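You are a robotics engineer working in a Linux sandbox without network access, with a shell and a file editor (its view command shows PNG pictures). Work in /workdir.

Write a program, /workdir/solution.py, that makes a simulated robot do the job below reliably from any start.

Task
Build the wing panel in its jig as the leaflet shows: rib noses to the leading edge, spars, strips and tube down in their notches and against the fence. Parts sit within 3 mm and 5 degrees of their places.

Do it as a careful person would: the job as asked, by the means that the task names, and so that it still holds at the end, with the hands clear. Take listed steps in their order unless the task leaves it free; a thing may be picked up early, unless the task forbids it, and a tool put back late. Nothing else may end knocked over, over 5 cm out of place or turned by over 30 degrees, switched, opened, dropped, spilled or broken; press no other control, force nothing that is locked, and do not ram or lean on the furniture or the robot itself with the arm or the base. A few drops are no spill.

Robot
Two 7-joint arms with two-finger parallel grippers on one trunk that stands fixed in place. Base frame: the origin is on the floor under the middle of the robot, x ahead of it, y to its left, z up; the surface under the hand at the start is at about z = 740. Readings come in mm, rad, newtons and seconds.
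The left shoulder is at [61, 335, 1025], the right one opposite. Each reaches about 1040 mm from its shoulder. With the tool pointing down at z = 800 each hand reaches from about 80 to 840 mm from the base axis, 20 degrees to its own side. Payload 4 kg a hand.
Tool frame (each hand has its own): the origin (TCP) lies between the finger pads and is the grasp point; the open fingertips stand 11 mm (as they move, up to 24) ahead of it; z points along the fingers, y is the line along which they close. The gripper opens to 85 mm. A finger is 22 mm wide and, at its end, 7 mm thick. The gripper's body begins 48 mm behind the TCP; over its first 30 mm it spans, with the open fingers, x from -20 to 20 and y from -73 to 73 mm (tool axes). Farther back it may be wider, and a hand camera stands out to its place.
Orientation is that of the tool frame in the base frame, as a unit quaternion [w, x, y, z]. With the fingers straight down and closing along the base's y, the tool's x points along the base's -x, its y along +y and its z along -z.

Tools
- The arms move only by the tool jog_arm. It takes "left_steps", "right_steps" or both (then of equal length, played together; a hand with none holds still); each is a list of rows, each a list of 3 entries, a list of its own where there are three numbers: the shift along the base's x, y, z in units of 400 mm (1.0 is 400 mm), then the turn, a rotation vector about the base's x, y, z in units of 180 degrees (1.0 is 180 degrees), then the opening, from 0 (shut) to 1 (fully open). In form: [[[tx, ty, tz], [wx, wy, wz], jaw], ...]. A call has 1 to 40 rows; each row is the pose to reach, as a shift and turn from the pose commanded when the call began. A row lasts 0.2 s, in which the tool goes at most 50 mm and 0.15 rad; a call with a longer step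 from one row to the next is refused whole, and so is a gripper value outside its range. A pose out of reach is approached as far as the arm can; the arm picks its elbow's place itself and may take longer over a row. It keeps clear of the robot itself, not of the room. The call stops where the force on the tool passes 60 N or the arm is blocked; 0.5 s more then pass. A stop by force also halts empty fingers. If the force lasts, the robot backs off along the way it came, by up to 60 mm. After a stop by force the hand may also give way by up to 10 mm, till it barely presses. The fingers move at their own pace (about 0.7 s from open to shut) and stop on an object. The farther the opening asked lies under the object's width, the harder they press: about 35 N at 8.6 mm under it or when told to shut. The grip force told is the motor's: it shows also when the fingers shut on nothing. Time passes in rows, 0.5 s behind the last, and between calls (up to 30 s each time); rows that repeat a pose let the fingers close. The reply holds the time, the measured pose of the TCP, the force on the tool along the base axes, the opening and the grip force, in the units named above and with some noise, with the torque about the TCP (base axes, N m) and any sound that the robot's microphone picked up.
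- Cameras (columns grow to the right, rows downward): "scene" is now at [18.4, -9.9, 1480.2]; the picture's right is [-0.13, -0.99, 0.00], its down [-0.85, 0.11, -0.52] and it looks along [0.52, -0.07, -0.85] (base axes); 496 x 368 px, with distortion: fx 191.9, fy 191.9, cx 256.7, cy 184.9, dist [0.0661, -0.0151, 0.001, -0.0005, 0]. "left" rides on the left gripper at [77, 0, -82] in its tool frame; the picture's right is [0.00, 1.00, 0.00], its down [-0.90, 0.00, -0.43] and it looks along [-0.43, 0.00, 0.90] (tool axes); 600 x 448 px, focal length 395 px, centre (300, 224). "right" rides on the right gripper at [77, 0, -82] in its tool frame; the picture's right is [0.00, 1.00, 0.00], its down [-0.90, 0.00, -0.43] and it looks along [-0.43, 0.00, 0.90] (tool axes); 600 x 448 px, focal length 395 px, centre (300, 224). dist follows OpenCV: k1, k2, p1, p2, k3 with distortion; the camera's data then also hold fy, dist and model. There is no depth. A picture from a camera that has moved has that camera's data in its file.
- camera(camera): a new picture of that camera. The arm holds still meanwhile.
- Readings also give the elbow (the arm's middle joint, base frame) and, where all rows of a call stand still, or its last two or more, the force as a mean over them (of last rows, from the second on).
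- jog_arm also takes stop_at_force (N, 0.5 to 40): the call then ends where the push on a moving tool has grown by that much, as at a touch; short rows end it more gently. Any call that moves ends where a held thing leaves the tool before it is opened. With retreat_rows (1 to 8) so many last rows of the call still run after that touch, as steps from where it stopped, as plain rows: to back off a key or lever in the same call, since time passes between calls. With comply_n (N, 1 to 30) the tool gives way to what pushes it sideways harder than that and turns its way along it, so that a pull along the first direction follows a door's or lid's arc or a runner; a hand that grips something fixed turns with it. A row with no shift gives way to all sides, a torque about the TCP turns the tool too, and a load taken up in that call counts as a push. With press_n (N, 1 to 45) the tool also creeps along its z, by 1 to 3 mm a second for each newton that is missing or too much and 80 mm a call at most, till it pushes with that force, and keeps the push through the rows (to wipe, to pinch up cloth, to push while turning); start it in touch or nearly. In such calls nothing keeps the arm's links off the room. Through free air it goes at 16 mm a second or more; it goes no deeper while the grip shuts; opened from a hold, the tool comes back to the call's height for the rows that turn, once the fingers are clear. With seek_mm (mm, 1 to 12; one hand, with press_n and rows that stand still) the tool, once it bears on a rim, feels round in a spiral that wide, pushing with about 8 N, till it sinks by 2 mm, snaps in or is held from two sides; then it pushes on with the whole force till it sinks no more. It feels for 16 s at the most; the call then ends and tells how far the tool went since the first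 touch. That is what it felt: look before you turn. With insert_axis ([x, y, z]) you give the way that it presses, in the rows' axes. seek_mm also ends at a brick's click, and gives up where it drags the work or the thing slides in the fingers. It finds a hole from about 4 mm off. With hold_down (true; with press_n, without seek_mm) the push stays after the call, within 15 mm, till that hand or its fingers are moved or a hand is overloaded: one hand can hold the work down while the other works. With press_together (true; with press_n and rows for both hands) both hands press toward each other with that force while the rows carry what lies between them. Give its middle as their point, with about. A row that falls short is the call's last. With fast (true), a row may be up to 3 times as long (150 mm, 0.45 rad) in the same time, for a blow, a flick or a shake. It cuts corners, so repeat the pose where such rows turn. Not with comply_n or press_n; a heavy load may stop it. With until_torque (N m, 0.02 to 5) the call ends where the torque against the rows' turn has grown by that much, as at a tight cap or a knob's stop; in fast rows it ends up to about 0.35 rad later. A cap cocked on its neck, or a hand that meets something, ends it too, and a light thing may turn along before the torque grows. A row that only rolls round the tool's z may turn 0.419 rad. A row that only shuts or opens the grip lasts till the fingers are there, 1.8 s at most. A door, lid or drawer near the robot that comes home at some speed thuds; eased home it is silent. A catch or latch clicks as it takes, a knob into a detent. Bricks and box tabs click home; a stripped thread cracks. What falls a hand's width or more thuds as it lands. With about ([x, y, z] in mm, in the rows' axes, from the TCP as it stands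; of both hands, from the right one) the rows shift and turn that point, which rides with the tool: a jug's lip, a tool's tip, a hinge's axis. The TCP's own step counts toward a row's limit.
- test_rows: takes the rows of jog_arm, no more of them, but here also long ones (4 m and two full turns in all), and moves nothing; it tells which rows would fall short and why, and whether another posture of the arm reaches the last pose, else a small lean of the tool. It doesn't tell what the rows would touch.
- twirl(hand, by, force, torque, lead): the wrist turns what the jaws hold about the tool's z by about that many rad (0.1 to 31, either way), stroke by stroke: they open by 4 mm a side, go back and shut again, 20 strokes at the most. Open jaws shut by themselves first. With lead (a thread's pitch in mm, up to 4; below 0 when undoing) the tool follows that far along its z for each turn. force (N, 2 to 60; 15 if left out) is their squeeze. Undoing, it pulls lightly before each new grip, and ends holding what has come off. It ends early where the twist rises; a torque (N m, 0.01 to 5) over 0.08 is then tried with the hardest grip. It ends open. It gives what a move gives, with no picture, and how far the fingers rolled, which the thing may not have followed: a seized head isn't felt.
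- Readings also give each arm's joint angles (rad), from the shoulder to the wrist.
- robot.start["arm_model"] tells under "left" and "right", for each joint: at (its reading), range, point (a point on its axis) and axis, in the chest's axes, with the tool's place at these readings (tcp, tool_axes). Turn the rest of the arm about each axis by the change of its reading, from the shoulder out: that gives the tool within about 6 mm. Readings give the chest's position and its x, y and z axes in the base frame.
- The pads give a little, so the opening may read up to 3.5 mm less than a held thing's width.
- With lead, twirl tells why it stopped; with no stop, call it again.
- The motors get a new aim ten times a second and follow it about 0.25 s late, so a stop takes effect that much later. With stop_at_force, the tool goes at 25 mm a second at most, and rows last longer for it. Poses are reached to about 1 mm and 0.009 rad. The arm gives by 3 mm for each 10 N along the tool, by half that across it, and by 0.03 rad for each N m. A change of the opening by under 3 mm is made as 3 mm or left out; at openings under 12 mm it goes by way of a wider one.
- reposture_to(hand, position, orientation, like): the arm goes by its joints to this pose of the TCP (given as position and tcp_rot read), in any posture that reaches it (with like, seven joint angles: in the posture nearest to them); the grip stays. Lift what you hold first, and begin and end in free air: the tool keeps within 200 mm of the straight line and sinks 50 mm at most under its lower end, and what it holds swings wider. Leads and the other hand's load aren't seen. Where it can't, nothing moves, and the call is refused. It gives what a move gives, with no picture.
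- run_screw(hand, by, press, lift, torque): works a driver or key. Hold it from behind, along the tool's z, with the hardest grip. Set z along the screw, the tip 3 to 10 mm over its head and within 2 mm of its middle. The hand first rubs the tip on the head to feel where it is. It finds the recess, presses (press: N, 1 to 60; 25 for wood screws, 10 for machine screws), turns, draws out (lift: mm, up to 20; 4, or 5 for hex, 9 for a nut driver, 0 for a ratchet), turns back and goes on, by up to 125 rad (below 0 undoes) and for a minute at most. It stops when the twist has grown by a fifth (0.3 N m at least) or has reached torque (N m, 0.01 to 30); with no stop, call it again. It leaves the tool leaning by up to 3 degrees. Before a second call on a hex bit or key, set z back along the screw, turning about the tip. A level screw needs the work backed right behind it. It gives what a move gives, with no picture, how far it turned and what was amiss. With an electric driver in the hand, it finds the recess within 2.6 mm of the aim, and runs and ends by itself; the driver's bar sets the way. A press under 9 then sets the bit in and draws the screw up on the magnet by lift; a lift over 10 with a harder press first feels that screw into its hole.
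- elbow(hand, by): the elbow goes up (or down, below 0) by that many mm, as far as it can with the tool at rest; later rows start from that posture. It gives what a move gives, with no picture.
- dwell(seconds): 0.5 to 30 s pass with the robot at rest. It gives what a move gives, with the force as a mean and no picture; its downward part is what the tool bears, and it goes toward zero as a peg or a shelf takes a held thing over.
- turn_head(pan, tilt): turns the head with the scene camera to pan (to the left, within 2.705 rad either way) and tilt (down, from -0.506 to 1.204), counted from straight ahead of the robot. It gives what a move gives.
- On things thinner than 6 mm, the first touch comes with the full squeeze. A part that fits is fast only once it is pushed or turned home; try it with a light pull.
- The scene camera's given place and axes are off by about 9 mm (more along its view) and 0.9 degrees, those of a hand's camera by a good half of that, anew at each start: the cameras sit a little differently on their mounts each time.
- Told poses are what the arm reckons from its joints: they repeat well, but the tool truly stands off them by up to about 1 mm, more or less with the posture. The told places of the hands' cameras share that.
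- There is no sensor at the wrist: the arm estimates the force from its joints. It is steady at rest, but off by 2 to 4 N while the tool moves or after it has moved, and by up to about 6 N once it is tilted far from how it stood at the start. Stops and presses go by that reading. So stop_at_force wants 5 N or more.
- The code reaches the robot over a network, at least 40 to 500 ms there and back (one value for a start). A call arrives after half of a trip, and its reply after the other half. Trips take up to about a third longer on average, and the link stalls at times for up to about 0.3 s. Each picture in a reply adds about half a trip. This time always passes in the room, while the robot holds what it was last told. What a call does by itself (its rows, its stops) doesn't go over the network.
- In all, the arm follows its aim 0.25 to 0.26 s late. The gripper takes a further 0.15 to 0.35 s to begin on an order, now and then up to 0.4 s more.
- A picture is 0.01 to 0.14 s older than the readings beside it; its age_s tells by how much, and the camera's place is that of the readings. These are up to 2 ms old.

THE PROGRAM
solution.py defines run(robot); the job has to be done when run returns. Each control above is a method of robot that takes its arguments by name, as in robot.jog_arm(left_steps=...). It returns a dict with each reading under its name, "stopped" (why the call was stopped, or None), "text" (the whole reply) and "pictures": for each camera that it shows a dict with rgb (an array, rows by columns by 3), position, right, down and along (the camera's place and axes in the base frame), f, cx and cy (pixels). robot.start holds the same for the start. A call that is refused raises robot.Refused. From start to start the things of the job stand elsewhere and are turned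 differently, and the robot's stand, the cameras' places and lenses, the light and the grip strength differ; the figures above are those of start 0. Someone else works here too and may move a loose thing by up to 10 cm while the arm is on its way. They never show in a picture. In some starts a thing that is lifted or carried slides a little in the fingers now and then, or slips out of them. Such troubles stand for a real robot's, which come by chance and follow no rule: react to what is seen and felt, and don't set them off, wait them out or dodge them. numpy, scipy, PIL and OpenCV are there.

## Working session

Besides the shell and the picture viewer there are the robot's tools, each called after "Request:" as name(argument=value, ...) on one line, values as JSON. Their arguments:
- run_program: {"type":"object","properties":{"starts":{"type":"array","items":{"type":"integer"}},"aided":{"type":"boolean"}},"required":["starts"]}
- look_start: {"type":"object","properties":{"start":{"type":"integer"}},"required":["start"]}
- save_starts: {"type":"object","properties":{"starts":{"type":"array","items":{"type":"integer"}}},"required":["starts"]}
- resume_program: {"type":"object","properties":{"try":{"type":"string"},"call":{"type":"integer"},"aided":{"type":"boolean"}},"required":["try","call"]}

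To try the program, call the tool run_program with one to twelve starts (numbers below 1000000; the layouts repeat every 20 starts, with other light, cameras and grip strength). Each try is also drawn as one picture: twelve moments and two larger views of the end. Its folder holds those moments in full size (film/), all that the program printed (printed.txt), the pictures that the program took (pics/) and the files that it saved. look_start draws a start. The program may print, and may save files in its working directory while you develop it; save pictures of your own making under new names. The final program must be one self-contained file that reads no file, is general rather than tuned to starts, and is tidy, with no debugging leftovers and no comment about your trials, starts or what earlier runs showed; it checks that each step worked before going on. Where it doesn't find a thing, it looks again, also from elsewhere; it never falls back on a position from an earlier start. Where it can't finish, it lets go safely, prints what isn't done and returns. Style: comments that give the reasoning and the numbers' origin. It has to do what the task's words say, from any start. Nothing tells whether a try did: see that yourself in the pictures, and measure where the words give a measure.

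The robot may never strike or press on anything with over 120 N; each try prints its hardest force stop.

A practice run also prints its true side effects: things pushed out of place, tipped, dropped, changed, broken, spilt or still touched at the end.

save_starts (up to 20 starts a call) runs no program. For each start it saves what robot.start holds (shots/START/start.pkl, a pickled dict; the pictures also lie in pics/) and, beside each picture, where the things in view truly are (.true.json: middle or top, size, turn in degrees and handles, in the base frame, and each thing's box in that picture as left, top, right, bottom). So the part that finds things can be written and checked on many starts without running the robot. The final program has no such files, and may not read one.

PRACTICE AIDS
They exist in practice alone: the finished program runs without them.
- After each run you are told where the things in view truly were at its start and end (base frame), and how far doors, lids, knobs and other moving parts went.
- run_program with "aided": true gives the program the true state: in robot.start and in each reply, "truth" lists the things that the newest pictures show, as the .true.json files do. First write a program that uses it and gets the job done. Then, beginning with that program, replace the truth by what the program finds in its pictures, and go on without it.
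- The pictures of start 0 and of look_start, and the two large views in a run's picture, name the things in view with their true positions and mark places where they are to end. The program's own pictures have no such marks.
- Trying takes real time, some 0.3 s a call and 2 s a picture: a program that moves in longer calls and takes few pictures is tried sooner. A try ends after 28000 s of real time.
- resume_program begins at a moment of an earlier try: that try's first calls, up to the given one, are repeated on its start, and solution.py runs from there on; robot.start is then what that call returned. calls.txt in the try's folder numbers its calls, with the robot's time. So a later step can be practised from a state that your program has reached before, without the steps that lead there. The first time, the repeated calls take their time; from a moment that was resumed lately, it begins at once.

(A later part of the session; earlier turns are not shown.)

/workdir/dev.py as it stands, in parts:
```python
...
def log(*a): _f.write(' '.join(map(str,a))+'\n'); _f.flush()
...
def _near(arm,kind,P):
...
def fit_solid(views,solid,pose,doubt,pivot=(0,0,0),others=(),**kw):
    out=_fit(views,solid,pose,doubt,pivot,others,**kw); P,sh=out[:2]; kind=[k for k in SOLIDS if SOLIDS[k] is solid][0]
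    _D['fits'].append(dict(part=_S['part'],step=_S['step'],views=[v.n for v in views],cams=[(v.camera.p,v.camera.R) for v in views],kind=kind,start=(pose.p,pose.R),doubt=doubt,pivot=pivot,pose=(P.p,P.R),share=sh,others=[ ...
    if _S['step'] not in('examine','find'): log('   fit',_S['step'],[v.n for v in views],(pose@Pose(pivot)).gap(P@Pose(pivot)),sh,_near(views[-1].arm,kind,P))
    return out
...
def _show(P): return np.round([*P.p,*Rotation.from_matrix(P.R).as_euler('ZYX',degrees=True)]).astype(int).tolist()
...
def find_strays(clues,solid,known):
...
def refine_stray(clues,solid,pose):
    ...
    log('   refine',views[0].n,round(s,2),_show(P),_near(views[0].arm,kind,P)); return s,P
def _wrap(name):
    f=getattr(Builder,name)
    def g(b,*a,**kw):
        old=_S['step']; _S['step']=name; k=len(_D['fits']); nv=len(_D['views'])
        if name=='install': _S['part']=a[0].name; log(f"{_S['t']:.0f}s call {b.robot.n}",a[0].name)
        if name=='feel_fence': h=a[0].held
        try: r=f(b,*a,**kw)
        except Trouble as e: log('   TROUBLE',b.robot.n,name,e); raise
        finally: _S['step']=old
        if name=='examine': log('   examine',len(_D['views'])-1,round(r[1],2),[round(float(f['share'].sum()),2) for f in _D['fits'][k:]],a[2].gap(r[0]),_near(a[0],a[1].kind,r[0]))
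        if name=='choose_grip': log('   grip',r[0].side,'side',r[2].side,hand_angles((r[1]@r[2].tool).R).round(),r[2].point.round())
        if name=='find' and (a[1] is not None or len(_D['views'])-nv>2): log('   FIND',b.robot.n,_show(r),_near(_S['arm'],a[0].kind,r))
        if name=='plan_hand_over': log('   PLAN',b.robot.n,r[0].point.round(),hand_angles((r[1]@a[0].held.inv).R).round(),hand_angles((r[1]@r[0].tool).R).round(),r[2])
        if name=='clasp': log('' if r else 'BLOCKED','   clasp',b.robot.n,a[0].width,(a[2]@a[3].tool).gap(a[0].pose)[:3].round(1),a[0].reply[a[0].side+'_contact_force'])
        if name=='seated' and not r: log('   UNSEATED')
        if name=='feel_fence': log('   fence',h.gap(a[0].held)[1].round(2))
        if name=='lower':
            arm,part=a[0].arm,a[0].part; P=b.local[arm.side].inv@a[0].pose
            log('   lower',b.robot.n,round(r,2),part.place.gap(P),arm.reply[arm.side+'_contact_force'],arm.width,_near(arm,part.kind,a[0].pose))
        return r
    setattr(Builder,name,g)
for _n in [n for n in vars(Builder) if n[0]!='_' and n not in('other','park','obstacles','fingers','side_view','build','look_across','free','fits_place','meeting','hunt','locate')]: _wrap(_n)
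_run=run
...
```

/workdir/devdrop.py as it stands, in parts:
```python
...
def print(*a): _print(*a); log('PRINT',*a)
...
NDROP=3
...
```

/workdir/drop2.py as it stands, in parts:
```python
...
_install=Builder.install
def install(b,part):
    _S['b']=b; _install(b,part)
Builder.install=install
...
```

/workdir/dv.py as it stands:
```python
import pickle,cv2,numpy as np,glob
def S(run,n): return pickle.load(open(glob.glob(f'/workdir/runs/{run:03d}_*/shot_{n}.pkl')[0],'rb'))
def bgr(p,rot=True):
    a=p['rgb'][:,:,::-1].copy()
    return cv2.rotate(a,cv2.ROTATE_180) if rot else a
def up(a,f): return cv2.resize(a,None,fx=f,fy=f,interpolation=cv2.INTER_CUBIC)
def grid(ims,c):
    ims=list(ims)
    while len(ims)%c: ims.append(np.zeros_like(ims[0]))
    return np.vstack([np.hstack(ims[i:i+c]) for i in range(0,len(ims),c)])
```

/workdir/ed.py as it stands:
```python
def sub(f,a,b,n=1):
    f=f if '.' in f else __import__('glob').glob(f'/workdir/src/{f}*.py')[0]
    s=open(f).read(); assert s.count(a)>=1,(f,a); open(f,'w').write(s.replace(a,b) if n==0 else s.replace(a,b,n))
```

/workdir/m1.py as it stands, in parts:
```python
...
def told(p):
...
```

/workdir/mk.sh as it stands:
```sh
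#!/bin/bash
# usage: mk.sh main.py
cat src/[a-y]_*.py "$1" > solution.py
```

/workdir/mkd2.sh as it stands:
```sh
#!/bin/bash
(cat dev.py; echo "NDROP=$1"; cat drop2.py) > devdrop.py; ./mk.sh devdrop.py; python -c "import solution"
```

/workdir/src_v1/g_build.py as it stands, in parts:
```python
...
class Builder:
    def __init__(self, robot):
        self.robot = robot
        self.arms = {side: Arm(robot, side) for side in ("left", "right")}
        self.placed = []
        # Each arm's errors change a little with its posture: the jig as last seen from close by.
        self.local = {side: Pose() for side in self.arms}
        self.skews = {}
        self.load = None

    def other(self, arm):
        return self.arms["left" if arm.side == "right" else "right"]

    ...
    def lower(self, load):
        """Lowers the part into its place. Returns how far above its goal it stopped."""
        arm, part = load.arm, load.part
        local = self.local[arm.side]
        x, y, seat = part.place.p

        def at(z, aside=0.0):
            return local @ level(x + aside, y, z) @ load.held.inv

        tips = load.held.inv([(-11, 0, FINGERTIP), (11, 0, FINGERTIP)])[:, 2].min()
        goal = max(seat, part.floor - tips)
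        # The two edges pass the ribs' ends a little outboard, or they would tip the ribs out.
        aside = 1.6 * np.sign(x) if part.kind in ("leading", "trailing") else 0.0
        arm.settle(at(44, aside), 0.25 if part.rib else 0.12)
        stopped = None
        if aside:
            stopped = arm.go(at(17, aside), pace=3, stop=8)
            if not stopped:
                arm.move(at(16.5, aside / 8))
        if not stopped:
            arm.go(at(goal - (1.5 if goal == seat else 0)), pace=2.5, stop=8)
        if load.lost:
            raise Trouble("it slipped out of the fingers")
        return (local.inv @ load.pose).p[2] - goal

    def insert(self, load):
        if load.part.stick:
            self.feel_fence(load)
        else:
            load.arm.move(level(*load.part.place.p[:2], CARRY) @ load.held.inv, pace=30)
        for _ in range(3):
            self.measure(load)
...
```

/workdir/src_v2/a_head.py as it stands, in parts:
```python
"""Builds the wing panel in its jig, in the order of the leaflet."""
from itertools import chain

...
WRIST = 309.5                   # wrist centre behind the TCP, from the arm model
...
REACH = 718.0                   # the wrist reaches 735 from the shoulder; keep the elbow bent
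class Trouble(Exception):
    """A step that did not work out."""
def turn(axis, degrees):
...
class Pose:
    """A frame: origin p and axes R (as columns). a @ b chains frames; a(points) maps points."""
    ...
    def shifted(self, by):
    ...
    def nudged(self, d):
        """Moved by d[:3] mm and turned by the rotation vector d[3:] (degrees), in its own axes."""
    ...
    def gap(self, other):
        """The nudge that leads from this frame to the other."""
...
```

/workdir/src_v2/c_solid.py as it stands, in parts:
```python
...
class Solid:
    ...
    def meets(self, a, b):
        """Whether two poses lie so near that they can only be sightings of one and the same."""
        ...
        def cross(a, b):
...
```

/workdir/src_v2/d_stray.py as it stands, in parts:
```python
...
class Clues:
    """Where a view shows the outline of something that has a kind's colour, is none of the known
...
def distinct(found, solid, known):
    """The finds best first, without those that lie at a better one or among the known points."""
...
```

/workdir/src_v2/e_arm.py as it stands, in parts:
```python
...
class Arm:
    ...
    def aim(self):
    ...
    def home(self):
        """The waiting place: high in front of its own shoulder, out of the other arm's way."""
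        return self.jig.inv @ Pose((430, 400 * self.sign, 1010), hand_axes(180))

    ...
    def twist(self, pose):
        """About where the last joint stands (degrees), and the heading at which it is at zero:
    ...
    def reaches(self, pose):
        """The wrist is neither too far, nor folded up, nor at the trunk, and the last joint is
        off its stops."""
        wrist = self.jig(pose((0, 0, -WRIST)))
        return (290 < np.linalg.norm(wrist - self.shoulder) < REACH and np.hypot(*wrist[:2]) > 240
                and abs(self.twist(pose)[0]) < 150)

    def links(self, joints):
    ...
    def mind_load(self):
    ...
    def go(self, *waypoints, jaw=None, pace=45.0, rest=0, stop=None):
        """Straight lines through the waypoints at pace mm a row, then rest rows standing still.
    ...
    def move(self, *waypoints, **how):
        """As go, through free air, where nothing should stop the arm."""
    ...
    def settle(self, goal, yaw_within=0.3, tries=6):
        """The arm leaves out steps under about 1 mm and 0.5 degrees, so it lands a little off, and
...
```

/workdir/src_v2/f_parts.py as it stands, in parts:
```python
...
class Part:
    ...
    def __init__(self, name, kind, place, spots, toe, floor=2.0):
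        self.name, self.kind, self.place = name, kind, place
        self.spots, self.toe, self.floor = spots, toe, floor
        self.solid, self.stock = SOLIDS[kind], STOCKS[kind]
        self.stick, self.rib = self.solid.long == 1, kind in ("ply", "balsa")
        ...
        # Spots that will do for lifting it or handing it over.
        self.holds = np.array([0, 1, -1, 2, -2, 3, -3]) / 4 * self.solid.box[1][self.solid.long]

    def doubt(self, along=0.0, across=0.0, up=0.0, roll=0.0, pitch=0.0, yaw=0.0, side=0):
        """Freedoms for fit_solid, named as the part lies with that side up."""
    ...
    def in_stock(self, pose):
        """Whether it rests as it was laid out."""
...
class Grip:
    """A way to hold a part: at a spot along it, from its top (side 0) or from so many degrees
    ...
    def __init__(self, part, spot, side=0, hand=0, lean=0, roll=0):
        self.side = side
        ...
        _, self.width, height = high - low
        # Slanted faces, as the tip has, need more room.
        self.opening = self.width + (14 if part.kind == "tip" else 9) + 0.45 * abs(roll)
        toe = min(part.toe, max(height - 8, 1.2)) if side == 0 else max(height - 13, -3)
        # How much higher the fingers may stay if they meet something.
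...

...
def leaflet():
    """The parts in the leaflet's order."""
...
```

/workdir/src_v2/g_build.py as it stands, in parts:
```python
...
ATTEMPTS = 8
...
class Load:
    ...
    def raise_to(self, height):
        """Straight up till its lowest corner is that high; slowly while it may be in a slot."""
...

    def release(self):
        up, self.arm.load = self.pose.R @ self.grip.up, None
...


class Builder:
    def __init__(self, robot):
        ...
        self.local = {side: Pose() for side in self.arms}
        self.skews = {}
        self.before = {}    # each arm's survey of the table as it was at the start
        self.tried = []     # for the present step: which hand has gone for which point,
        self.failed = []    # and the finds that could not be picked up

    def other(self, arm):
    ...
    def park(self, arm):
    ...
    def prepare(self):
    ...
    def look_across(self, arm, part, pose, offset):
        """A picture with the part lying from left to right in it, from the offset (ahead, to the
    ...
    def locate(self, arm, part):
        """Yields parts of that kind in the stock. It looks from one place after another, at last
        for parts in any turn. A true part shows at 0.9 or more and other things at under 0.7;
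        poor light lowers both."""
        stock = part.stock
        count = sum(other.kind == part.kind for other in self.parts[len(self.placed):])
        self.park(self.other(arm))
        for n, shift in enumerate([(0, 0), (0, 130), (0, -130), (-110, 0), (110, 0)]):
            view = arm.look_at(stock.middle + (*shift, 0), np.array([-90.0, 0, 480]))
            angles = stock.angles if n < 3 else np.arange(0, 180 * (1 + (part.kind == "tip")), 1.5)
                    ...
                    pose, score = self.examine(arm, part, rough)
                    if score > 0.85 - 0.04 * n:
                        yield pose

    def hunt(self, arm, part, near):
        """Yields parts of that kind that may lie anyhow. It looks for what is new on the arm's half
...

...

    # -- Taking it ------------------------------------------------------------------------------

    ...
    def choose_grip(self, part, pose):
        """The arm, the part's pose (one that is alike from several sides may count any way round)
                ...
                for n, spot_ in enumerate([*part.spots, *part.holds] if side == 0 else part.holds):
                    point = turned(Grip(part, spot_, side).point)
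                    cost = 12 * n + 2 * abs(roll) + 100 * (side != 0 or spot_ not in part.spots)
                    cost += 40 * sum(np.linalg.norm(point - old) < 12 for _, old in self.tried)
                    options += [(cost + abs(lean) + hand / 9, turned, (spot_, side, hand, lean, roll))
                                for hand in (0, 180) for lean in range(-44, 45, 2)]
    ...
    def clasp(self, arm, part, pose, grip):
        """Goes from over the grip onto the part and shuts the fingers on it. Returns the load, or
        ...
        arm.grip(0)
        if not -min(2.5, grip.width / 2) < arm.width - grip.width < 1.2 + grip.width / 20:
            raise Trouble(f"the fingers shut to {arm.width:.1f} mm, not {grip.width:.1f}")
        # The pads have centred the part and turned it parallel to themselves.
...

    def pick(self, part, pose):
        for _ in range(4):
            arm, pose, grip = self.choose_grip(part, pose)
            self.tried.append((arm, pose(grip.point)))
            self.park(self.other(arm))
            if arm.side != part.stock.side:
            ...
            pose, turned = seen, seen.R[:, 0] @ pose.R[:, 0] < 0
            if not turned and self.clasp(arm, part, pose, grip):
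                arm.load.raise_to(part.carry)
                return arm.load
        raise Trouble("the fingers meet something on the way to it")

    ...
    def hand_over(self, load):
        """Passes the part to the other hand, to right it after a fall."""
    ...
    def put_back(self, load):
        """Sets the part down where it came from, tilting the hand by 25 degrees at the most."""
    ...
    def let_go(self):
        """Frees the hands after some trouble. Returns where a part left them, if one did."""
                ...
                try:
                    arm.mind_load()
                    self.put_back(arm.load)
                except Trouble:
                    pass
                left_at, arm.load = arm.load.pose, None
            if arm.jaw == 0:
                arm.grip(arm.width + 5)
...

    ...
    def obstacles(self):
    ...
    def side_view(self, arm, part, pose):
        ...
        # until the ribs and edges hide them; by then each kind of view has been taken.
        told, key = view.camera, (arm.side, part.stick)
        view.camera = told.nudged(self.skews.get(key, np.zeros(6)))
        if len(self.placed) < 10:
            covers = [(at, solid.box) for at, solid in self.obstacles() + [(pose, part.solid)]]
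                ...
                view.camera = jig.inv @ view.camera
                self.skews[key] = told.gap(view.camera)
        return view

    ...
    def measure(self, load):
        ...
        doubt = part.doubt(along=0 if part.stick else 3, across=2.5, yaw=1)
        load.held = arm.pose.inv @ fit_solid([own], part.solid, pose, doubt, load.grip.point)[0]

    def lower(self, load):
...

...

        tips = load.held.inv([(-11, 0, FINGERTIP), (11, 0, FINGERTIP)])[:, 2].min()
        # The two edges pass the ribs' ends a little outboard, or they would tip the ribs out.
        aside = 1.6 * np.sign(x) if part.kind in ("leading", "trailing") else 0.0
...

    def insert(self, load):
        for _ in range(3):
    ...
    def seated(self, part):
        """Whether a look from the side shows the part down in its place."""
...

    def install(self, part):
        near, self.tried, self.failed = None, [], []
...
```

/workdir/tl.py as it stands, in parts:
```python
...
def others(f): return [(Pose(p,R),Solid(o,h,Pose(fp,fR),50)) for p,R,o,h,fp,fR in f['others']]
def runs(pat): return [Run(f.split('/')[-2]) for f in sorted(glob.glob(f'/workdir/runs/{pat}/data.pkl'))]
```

```bash
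cd /workdir && python - <<'E'
from tl import *
for r in runs('02[23]*'):
    cr={'left':0,'right':0}; bump=[]; last={}
    for c in r.calls:
        p=c['rep']
        if 'left_position' not in p: continue
        mover=c['kw'].get('hand') or ('left' if 'left_steps' in c['kw'] else 'right')
        for s,sg in (('left',1),('right',-1)):
            P=np.array(p[s+'_position']); 
            if -sg*P[1]>cr[s]: cr[s]=-sg*P[1]; cr[s+'w']=(c['part'],c['step'])
            if s!=mover and s in last and np.linalg.norm(P-last[s])>1.5: bump.append((c['n'],c['step'],round(np.linalg.norm(P-last[s]),1)))
            last[s]=P
    print(r.name[-2:],cr,bump[:4])
E
```

```text
43 {'left': np.float64(56.2), 'right': 0, 'leftw': (None, 'calibrate')} []
44 {'left': np.float64(98.9), 'right': np.float64(205.3), 'rightw': ('rib 1', 'insert'), 'leftw': ('rib 9', 'hunt')} []
45 {'left': 0, 'right': np.float64(256.0), 'rightw': ('rib 1', 'measure')} []
46 {'left': np.float64(121.1), 'right': np.float64(55.4), 'leftw': ('wing tip', 'measure'), 'rightw': ('rib 1', 'insert')} []
53 {'left': 0, 'right': np.float64(204.0), 'rightw': ('rib 1', 'seated')} []
54 {'left': np.float64(146.6), 'right': np.float64(55.2), 'leftw': ('front strip', 'hunt'), 'rightw': ('rib 1', 'insert')} []
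55 {'left': np.float64(18.2), 'right': np.float64(155.6), 'rightw': ('rib 1', 'measure'), 'leftw': ('wing tip', 'measure')} []
56 {'left': np.float64(18.8), 'right': np.float64(154.8), 'rightw': ('rib 1', 'lower'), 'leftw': ('wing tip', 'measure')} []
57 {'left': np.float64(42.7), 'right': np.float64(205.1), 'rightw': ('rib 1', 'lower'), 'leftw': ('rear strip', 'hunt')} []
58 {'left': 0, 'right': np.float64(205.9), 'rightw': ('rib 1', 'seated')} []
59 {'left': np.float64(69.5), 'right': np.float64(105.4), 'leftw': ('wing tip', 'measure'), 'rightw': ('rib 1', 'measure')} []
60 {'left': np.float64(58.8), 'right': np.float64(155.6), 'rightw': ('rib 1', 'lower'), 'leftw': ('front strip', 'hunt')} []
61 {'left': 0, 'right': 0} []
62 {'left': 0, 'right': np.float64(255.7), 'rightw': ('rib 1', 'insert')} []
63 {'left': np.float64(93.0), 'right': np.float64(55.6), 'leftw': ('lower spar', 'feel_fence'), 'rightw': ('rib 1', 'measure')} []
64 {'left': np.float64(206.2), 'right': np.float64(205.6), 'leftw': ('rib 3', 'find'), 'rightw': ('rib 1', 'seated')} []
65 {'left': 0, 'right': np.float64(327.6), 'rightw': ('top spar', 'find')} [(731, 'find', np.float64(4.8)), (732, 'find', np.float64(3.6)), (734, 'find', np.float64(4.4)), (755, 'find', np.float64(54.2))]
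67 {'left': np.float64(51.7), 'right': np.float64(204.8), 'rightw': ('rib 1', 'insert'), 'leftw': ('joiner tube', 'find')} []
68 {'left': 0, 'right': np.float64(155.9), 'rightw': ('rib 1', 'seated')} []
69 {'left': np.float64(402.3), 'right': np.float64(55.1), 'leftw': ('rib 9', 'find'), 'rightw': ('rib 1', 'insert')} [(310, 'pick', np.float64(4.0)), (311, 'pick', np.float64(4.0)), (312, 'let_go', np.float64(3.3)), (313, 'find', np.float64(1.6))]
```

```bash
cd /workdir && python - <<'E'
from ed import sub
sub('e_','(430, 400 * self.sign, 1010)','(430, 450 * self.sign, 1010)')
sub('e_','''        """The wrist is neither too far, nor folded up, nor at the trunk, and the last joint is
        off its stops."""
        wrist = self.jig(pose((0, 0, -WRIST)))
        return (290 < np.linalg.norm(wrist - self.shoulder) < REACH and np.hypot(*wrist[:2]) > 240
                and abs(self.twist(pose)[0]) < 150)
''','''        """The wrist is neither too far, nor folded up, nor at the trunk, the last joint is off
        its stops, and the hand keeps away from where the other one waits."""
        tcp, wrist = self.jig(pose([(0, 0, 0), (0, 0, -WRIST)]))
        return (290 < np.linalg.norm(wrist - self.shoulder) < REACH and np.hypot(*wrist[:2]) > 240
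                and abs(self.twist(pose)[0]) < 150
                and min(tcp[1] * self.sign, wrist[1] * self.sign) > -290)
''')
sub('e_','''        self.load = None
        model''','''        self.load = None
        # Where the camera has seen held parts (offset, skew), and how far each sighting counts.
        self.sightings, self.weights = [(0.0, 0.0)], [0.02]
        model''')
sub('f_','''np.array([0, 1, -1, 2, -2, 3, -3]) / 4 * self.solid.box[1][self.solid.long]''',
 '''0.28 * np.array([0, 1, -1, 2, -2, 3, -3]) * self.solid.box[1][self.solid.long]''')
sub('f_','''        # Slanted faces, as the tip has, need more room.
        self.opening = self.width + (14 if part.kind == "tip" else 9) + 0.45 * abs(roll)
''','''        # Slanted faces, as the tip has, need more room; a rib that has toppled in the rack has
        # little between its neighbours.
        room = 14 if part.kind == "tip" else 4.5 if part.rib and side % 180 else 9
        self.opening = self.width + room + 0.45 * abs(roll)
''')
sub('g_','''    def release(self):''','''    def steady(self, clarity):
        """The pads hold each part on the same line, but the camera sees that line up to 2 mm and
        0.3 degrees off. One sighting may err as much; the mean of the clear ones does not."""
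        at, arm = self.held @ Pose(self.grip.point), self.arm
        x, y, z = at.R[:, self.part.solid.long] * np.sign(at.R[0, self.part.solid.long])
        arm.sightings.append((at.p[1], y))
        arm.weights.append(clarity ** 4)
        offset, skew = np.average(arm.sightings, 0, arm.weights)
        swerve = Rotation.align_vectors([(x, skew, z)], [(x, y, z)])[0].as_matrix()
        self.held = Pose((at.p[0], offset, at.p[2]), swerve @ at.R) @ Pose(-self.grip.point)

    def release(self):''')
sub('g_','''        self.skews = {}
''','''        self.skews = []     # side views so far: the camera's told pose, and how far that was off
''')
sub('g_','''        self.tried = []     # for the present step: which hand has gone for which point,
        self.failed = []    # and the finds that could not be picked up''','''        self.tried = []     # for the present step: which hand has missed which point,
        self.failed = []    # and the finds that could not be picked up''')
sub('g_','''        """Yields parts of that kind in the stock. It looks from one place after another, at last
        for parts in any turn. A true part shows at 0.9 or more and other things at under 0.7;
        poor light lowers both."""
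        stock = part.stock
        count = sum(other.kind == part.kind for other in self.parts[len(self.placed):])
        self.park(self.other(arm))
        for n, shift in enumerate([(0, 0), (0, 130), (0, -130), (-110, 0), (110, 0)]):
''','''        """Yields (certainty, pose) for parts of that kind in the stock. It looks from one place
        after another, at last for parts in any turn. A true part shows at 0.9 or more and other
        things at under 0.7; poor light lowers both."""
        stock = part.stock
        count = sum(other.kind == part.kind and other not in self.placed for other in self.parts)
        self.park(self.other(arm))
        for n, shift in enumerate([(0, 0), (0, 130), (0, -130), (-110, 0), (110, 0)]):
''')
sub('g_','''                    if score > 0.85 - 0.04 * n:
                        yield pose
''','''                    if score > 0.7:
                        yield score + 0.15 + 0.04 * n, pose
''')
s=open('src/g_build.py').read()
a=s.index('    def hunt(self'); b=s.index('    # -- Taking it')
s=s[:a]+'''    def inspect(self, arm, part, rough, known, points):
        """Looks from four sides at what may be a fallen part. Yields (certainty, pose) if it is."""
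        solid, distance = part.solid, 290 if part.stick else 240
        self.park(self.other(arm))
        views = [self.look_across(arm, part, rough, distance * np.array(way)) for way in
                 ((-0.5, 0, 0.87), (-0.1, 0.4, 0.91), (0.35, 0, 0.94), (-0.1, -0.4, 0.91))]
        score, pose = refine_stray([Clues(view, part.kind, known) for view in views], solid, rough)
        if score < 0.33 or not distinct([(score, pose)], solid, points):
            return
        starts = [pose]
        if part.stick:
            # Its outline says little about a stick's roll, but it nearly always lies on a face.
            spine = pose @ solid.spine
            yaw, pitch, _ = Rotation.from_matrix(spine.R).as_euler("ZYX", degrees=True)
            flat = Pose(spine.p, turn("ZY", (yaw, pitch))) @ solid.spine.inv
            starts += [flat @ variant for variant in part.variants[:8 if part.keyed else 1]]
        fits = [fit_solid(views, solid, start, part.doubt(4, 3, 4, 8, 1, 1), solid.spine.p, known)
                for start in starts]
        # An edge of the rack or the board looks like a part's long side, but has no ends or notches.
        pose, clear = max(fits, key=lambda fit: fit[1].prod() - 0.03 * (fit is fits[0]))
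        yield 2 * np.sqrt(clear.prod()), pose

    def hunt(self, arm, part, near):
        """Yields (certainty, pose) for parts of that kind that may lie anyhow: it looks for what is
        new on the arm's half of the table. The part was last at the pose near."""
        known = self.obstacles()
        points = np.concatenate([at(thing.points) for at, thing in known])
        self.park(self.other(arm))
        survey = [Clues(view, part.kind, known, before)
                  for view, before in zip(self.survey(arm), self.before[arm.side])]
        # What has fallen lies near where it fell.
        found = sorted(((score - 0.0005 * np.linalg.norm(pose.p - near.p), pose)
                        for score, pose in find_strays(survey, part.solid, points) if score > 0.25),
                       key=lambda find: -find[0])
        for _, pose in found[:3]:
            beyond = arm.jig(pose.p)[1] * arm.sign < -100
            with suppress(Trouble):
                yield from self.inspect(self.other(arm) if beyond else arm, part, pose, known, points)

    def find(self, part, near):
        """The part's pose: the first find whose certainty is over 1, or else the best. near is where
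        it was last, if it has been touched or has fallen. A find that could not be picked up before
        comes after the others."""
        arm = self.arms[part.stock.side]
        searches = [self.locate(arm, part), self.hunt(arm, part, near or part.place),
                    self.hunt(self.other(arm), part, near or part.place)]
        if near and not part.in_stock(near):
            searches.insert(1, searches.pop(0))
        finds = []
        for certainty, pose in chain(*searches):
            certainty *= 0.7 ** sum(part.solid.meets(pose, old) for old in self.failed)
            if certainty > 1:
                return pose
            finds.append((certainty, pose))
        if not finds:
            raise Trouble("it is not to be found")
        return max(finds, key=lambda find: find[0])[1]

'''+s[b:]
open('src/g_build.py','w').write(s)
sub('a_','from itertools import chain','from contextlib import suppress\nfrom itertools import chain')
sub('g_','''                    point = turned(Grip(part, spot_, side).point)
                    cost = 12 * n + 2 * abs(roll) + 100 * (side != 0 or spot_ not in part.spots)
                    cost += 40 * sum(np.linalg.norm(point - old) < 12 for _, old in self.tried)
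''','''                    grip = Grip(part, spot_, side)
                    # Where it is narrow, there is the most room beside it.
                    cost = 12 * n + 2 * abs(roll) + 8 * grip.width + 100 * (not grip.final)
                    cost += 60 * sum(np.linalg.norm(turned(grip.point) - old) < 12
                                     for _, old in self.tried)
''')
sub('g_','''        if not -min(2.5, grip.width / 2) < arm.width - grip.width < 1.2 + grip.width / 20:
''','''        # The opening reads true to 0.3 mm. A stick is wider across its corners; a tapering part's
        # width depends on just where it is held.
        under, over = (1.5, 0.9) if part.stick else (min(2.5, grip.width / 2), 2.4)
        if not -under < arm.width - grip.width < over:
''')
sub('g_','''        for _ in range(4):
            arm, pose, grip = self.choose_grip(part, pose)
            self.tried.append((arm, pose(grip.point)))
''','''        for _ in range(7):
            arm, pose, grip = self.choose_grip(part, pose)
''')
sub('g_','''            if not turned and self.clasp(arm, part, pose, grip):
                arm.load.raise_to(part.carry)
                return arm.load
''','''            if not turned:
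                self.tried.append((arm, pose(grip.point)))
                if self.clasp(arm, part, pose, grip):
                    self.tried.pop()
                    return arm.load
''')
sub('g_','''        told, key = view.camera, (arm.side, part.stick)
        view.camera = told.nudged(self.skews.get(key, np.zeros(6)))
''','''        told = view.camera
        earlier = [(np.linalg.norm(told.gap(old) * np.repeat((1, 5), 3)), skew)
                   for old_arm, old, skew in self.skews if old_arm is arm]
        view.camera = told.nudged(min(earlier, key=lambda e: e[0], default=(0, np.zeros(6)))[1])
''')
sub('g_','''                self.skews[key] = told.gap(view.camera)
''','''                self.skews.append((arm, told, told.gap(view.camera)))
''')
sub('g_','''        load.held = arm.pose.inv @ fit_solid([own], part.solid, pose, doubt, load.grip.point)[0]
''','''        pose, clear = fit_solid([own], part.solid, pose, doubt, load.grip.point)
        load.held = arm.pose.inv @ pose
        if part.kind != "tip":
            load.steady(clear[0])
''')
s=open('src/g_build.py').read()
a=s.index("        # The two edges pass the ribs' ends"); b=s.index('    def insert(self')
s=s[:a]+'''        goal = max(seat, part.floor - tips)
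        aside = detour = 0.0
        if part.kind in ("leading", "trailing"):
            # An edge that grazed a rib's end would tip the rib out. So it comes down outboard, onto
            # the horns of its saddles, and closes in from there.
            aside, detour = 3.0 * np.sign(x), seat + 1
        elif part.rib and any(done.kind == "leading" for done in self.placed):
            # A rib that goes back in between the edges first passes the top of the taller one.
            aside, detour = -1.5, seat + 11.5
        arm.settle(at(44, aside), 0.25 if part.rib else 0.12)
        if aside:
            touched = arm.go(at(detour, aside), pace=2.5, stop=6)
            height = (local.inv @ load.pose).p[2]
            if height > seat + 13:
                return height - goal
            arm.move(at(height + (1.5 if touched else 0), 0.2))
        # Go on till it is felt to sit, even if that is deeper than the pictures said.
        arm.go(at(max(seat - 10, part.floor - tips)), pace=2.5, stop=8)
        return (local.inv @ load.pose).p[2] - goal

'''+s[b:]
a=s.index("    def install(self")
s=s[:a]+'''    def install(self, part, near=None):
        self.tried, self.failed = [], []
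        for attempt in range(ATTEMPTS):
            try:
                near = self.find(part, near)
                # The first look may have been a poor one, or it may have fallen into its place.
                # A hunt is up to 1.5 mm off, so one that stays near the limit gets the benefit.
                if part.distance(near, part.place) < 2.3 + 0.25 * attempt:
                    return
                self.failed.append(near)
                load = self.pick(part, near)
                self.failed.pop()
                load.raise_to(part.carry)
                while not load.ready:
                    load = self.hand_over(load)
                self.insert(load)
                if self.seated(part):
                    return
                near = part.place
            except (Trouble, self.robot.Refused) as trouble:
                print(f"{part.name}: {trouble}")
                near = self.let_go() or near
        raise Trouble(f"the {part.name} could not be put in")

    def check_ribs(self):
        """The ribs weigh next to nothing, so the edges may have unseated one. It can be put back as
        long as nothing lies on it."""
        for rib in [part for part in self.placed if part.rib]:
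            self.placed.remove(rib)
            if not self.seated(rib):
                self.install(rib, rib.place)
            self.placed.append(rib)

    def build(self):
        self.prepare()
        for part in self.parts:
            self.install(part)
            self.placed.append(part)
            if part.kind == "trailing":
                self.check_ribs()


def run(robot):
    builder = Builder(robot)
    try:
        builder.build()
    except (Trouble, robot.Refused) as trouble:
        missing = [part.name for part in builder.parts if part not in builder.placed]
        print(f"Stopped: {trouble}. Not done: {', '.join(missing)}.")
    for arm in builder.arms.values():
        with suppress(Trouble):
            builder.park(arm)
'''
open('src/g_build.py','w').write(s)
sub('g_','''                try:
                    arm.mind_load()
                    self.put_back(arm.load)
                except Trouble:
                    pass
''','''                with suppress(Trouble):
                    arm.mind_load()
                    self.put_back(arm.load)
''')
sub('dev.py',"'hunt','locate')]","'hunt','locate','inspect')]")
sub('dev.py',"if name=='seated' and not r: log('   UNSEATED')","if name=='seated' and not r: log('   UNSEATED',a[0].name)")
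sub('dev.py',"        if name=='feel_fence': h=a[0].held\n","        if name=='check_ribs': _S['part']='check'; log(f\"{_S['t']:.0f}s call {b.robot.n}\",'check')\n        if name=='feel_fence': h=a[0].held\n")
sub('dev.py',"def _wrap(name):","""_ins=Builder.inspect
def inspect(b,*a):
    for c,P in _ins(b,*a):
        log('   inspect',round(c,2),_show(P),_near(a[0],a[1].kind,P)); yield c,P
Builder.inspect=inspect
def _wrap(name):""")
sub('dev.py',"if _S['step'] not in('examine','find'):","if _S['step'] not in('examine','find','install'):")
sub('drop2.py',"def install(b,part):\n    _S['b']=b; _install(b,part)","def install(b,*a):\n    _S['b']=b; _install(b,*a)")
E
cat lg2.py; ./mk.sh dev.py; python -c "import solution"
```

```text
import sys,glob,re
# only the steps that were not plain
for f in sorted(glob.glob(f'/workdir/runs/{sys.argv[1]}/log.txt')):
    blocks=re.split(r'\n(?=\d+s call )',open(f).read()); print('==',f.split('/')[-2])
    for b in blocks:
        if re.search('PRINT|UNSEATED|BLOCKED|CRASH',b) or b.count('   lower ')>1:
            L=[re.sub(r'\s+',' ',l).replace('[ ','[').strip() for l in b.split('\n') if not re.match(r'\s*(fit|jig|spot|examine|fence|STOP|TROUBLE|cal|refine|strays|j7|REFUSED|grip|TILT|PRINT.*slipped)',l)]
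            L=[re.sub(r'^(lower \d+ \S+) \[.*?\] \[.*?\] \S+',r'\1',re.sub(r'^clasp (\d+ \S+).*',r'clasp \1',re.sub(r'^(PLAN \d+).*',r'\1',re.sub(r'^PRINT [^:]*:','!',l)))) for l in L if l]
            print(' | '.join(L)[:int(sys.argv[2]) if len(sys.argv)>2 else 600])
```

```bash
cd /workdir && cat > drop2.py <<'E'

# ---- development: open the fingers on the way for a few parts, to practise the recovery ----
_rng=np.random.default_rng(int(time.time()*1000)%100000)
_names=[p.name for p in leaflet()]
_DROP={n:int(_rng.choice((1,1,2))) for n in [_rng.choice(_names[1:4]),_rng.choice(_names[4:10])]}
_DROP.update({n:int(_rng.choice((2,2,3))) for n in _rng.choice([_names[0]]+_names[10:],NDROP,replace=False)}); _seen={}
def _call(r,k,kw):
    part=_S['part']; arm=_S.get('arm')
    if k=='jog_arm' and part in _DROP and _S['step'] in('install','insert','feel_fence'):
        key=[q for q in kw if q.endswith('_steps')][0]; arm=_S['b'].arms[key[:-6]]
        if arm.load:
            _seen[part]=_seen.get(part,0)+1
            if _seen[part]==_DROP[part]:
                rows=kw[key]; n=len(rows) if _DROP[part]==1 else int(_rng.integers(1,len(rows)+1)); rows=[list(x) for x in rows[:n]]; r.jog_arm(**{key:rows}); rows=[[[0,0,0],[0,0,0],0.0]]
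                R=arm.jig.R@Rotation.from_rotvec(np.array(kw[key][n-1][1])*np.pi).as_matrix()@arm.aim.R; ax=R[:,0]*_rng.choice((-1,1)); op=0.5
                if _DROP[part]==1:
                    sh=np.cross((0,0,1),ax)*_rng.uniform(-4,9)/400+ax*_rng.uniform(-6,6)/400; op=0.25
                    rows=[[(sh*j/3).tolist(),(ax*j*7/180).tolist(),0.0] for j in range(1,4)]; log('  TILT',21)
                elif _rng.random()<0.6:
                    rows=[[[0,0,0.004*j],(ax*j*7/180).tolist(),0.0] for j in range(1,int(_rng.integers(2,6)))]; log('  TILT',len(rows)*7)
                r.jog_arm(**{key:rows+[[*rows[-1][:2],op]]}); r.jog_arm(**{key:[[[0,0,0.05],[0,0,0],op]]}); rep=r.jog_arm(**{key:[[[0,0,0],[0,0,0],0.0]]*2}); log('  DROP',_seen[part],n,len(kw[key]))
                return dict(rep,stopped='dropped for practice')
    return getattr(r,k)(**kw)
_install=Builder.install
def install(b,*a):
    _S['b']=b; _install(b,*a)
Builder.install=install
_check=Builder.check_ribs
def check_ribs(b):
    if _rng.random()<0.6:
        rib=b.parts[int(_rng.integers(2,10))]; b.placed.remove(rib); _S['part']='upset'
        try:
            load=b.pick(rib,rib.place); load.raise_to(26); load.arm.move(load.arm.aim.shifted((_rng.choice((-3,3)),_rng.uniform(-2,2),0))); load.release(); log('PRINT upset:',rib.name)
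        except Trouble: b.let_go()
        b.placed.append(rib)
    _check(b)
Builder.check_ribs=check_ribs
ATTEMPTS=5
E
./mkd2.sh 1
```

```text
(no output)
```

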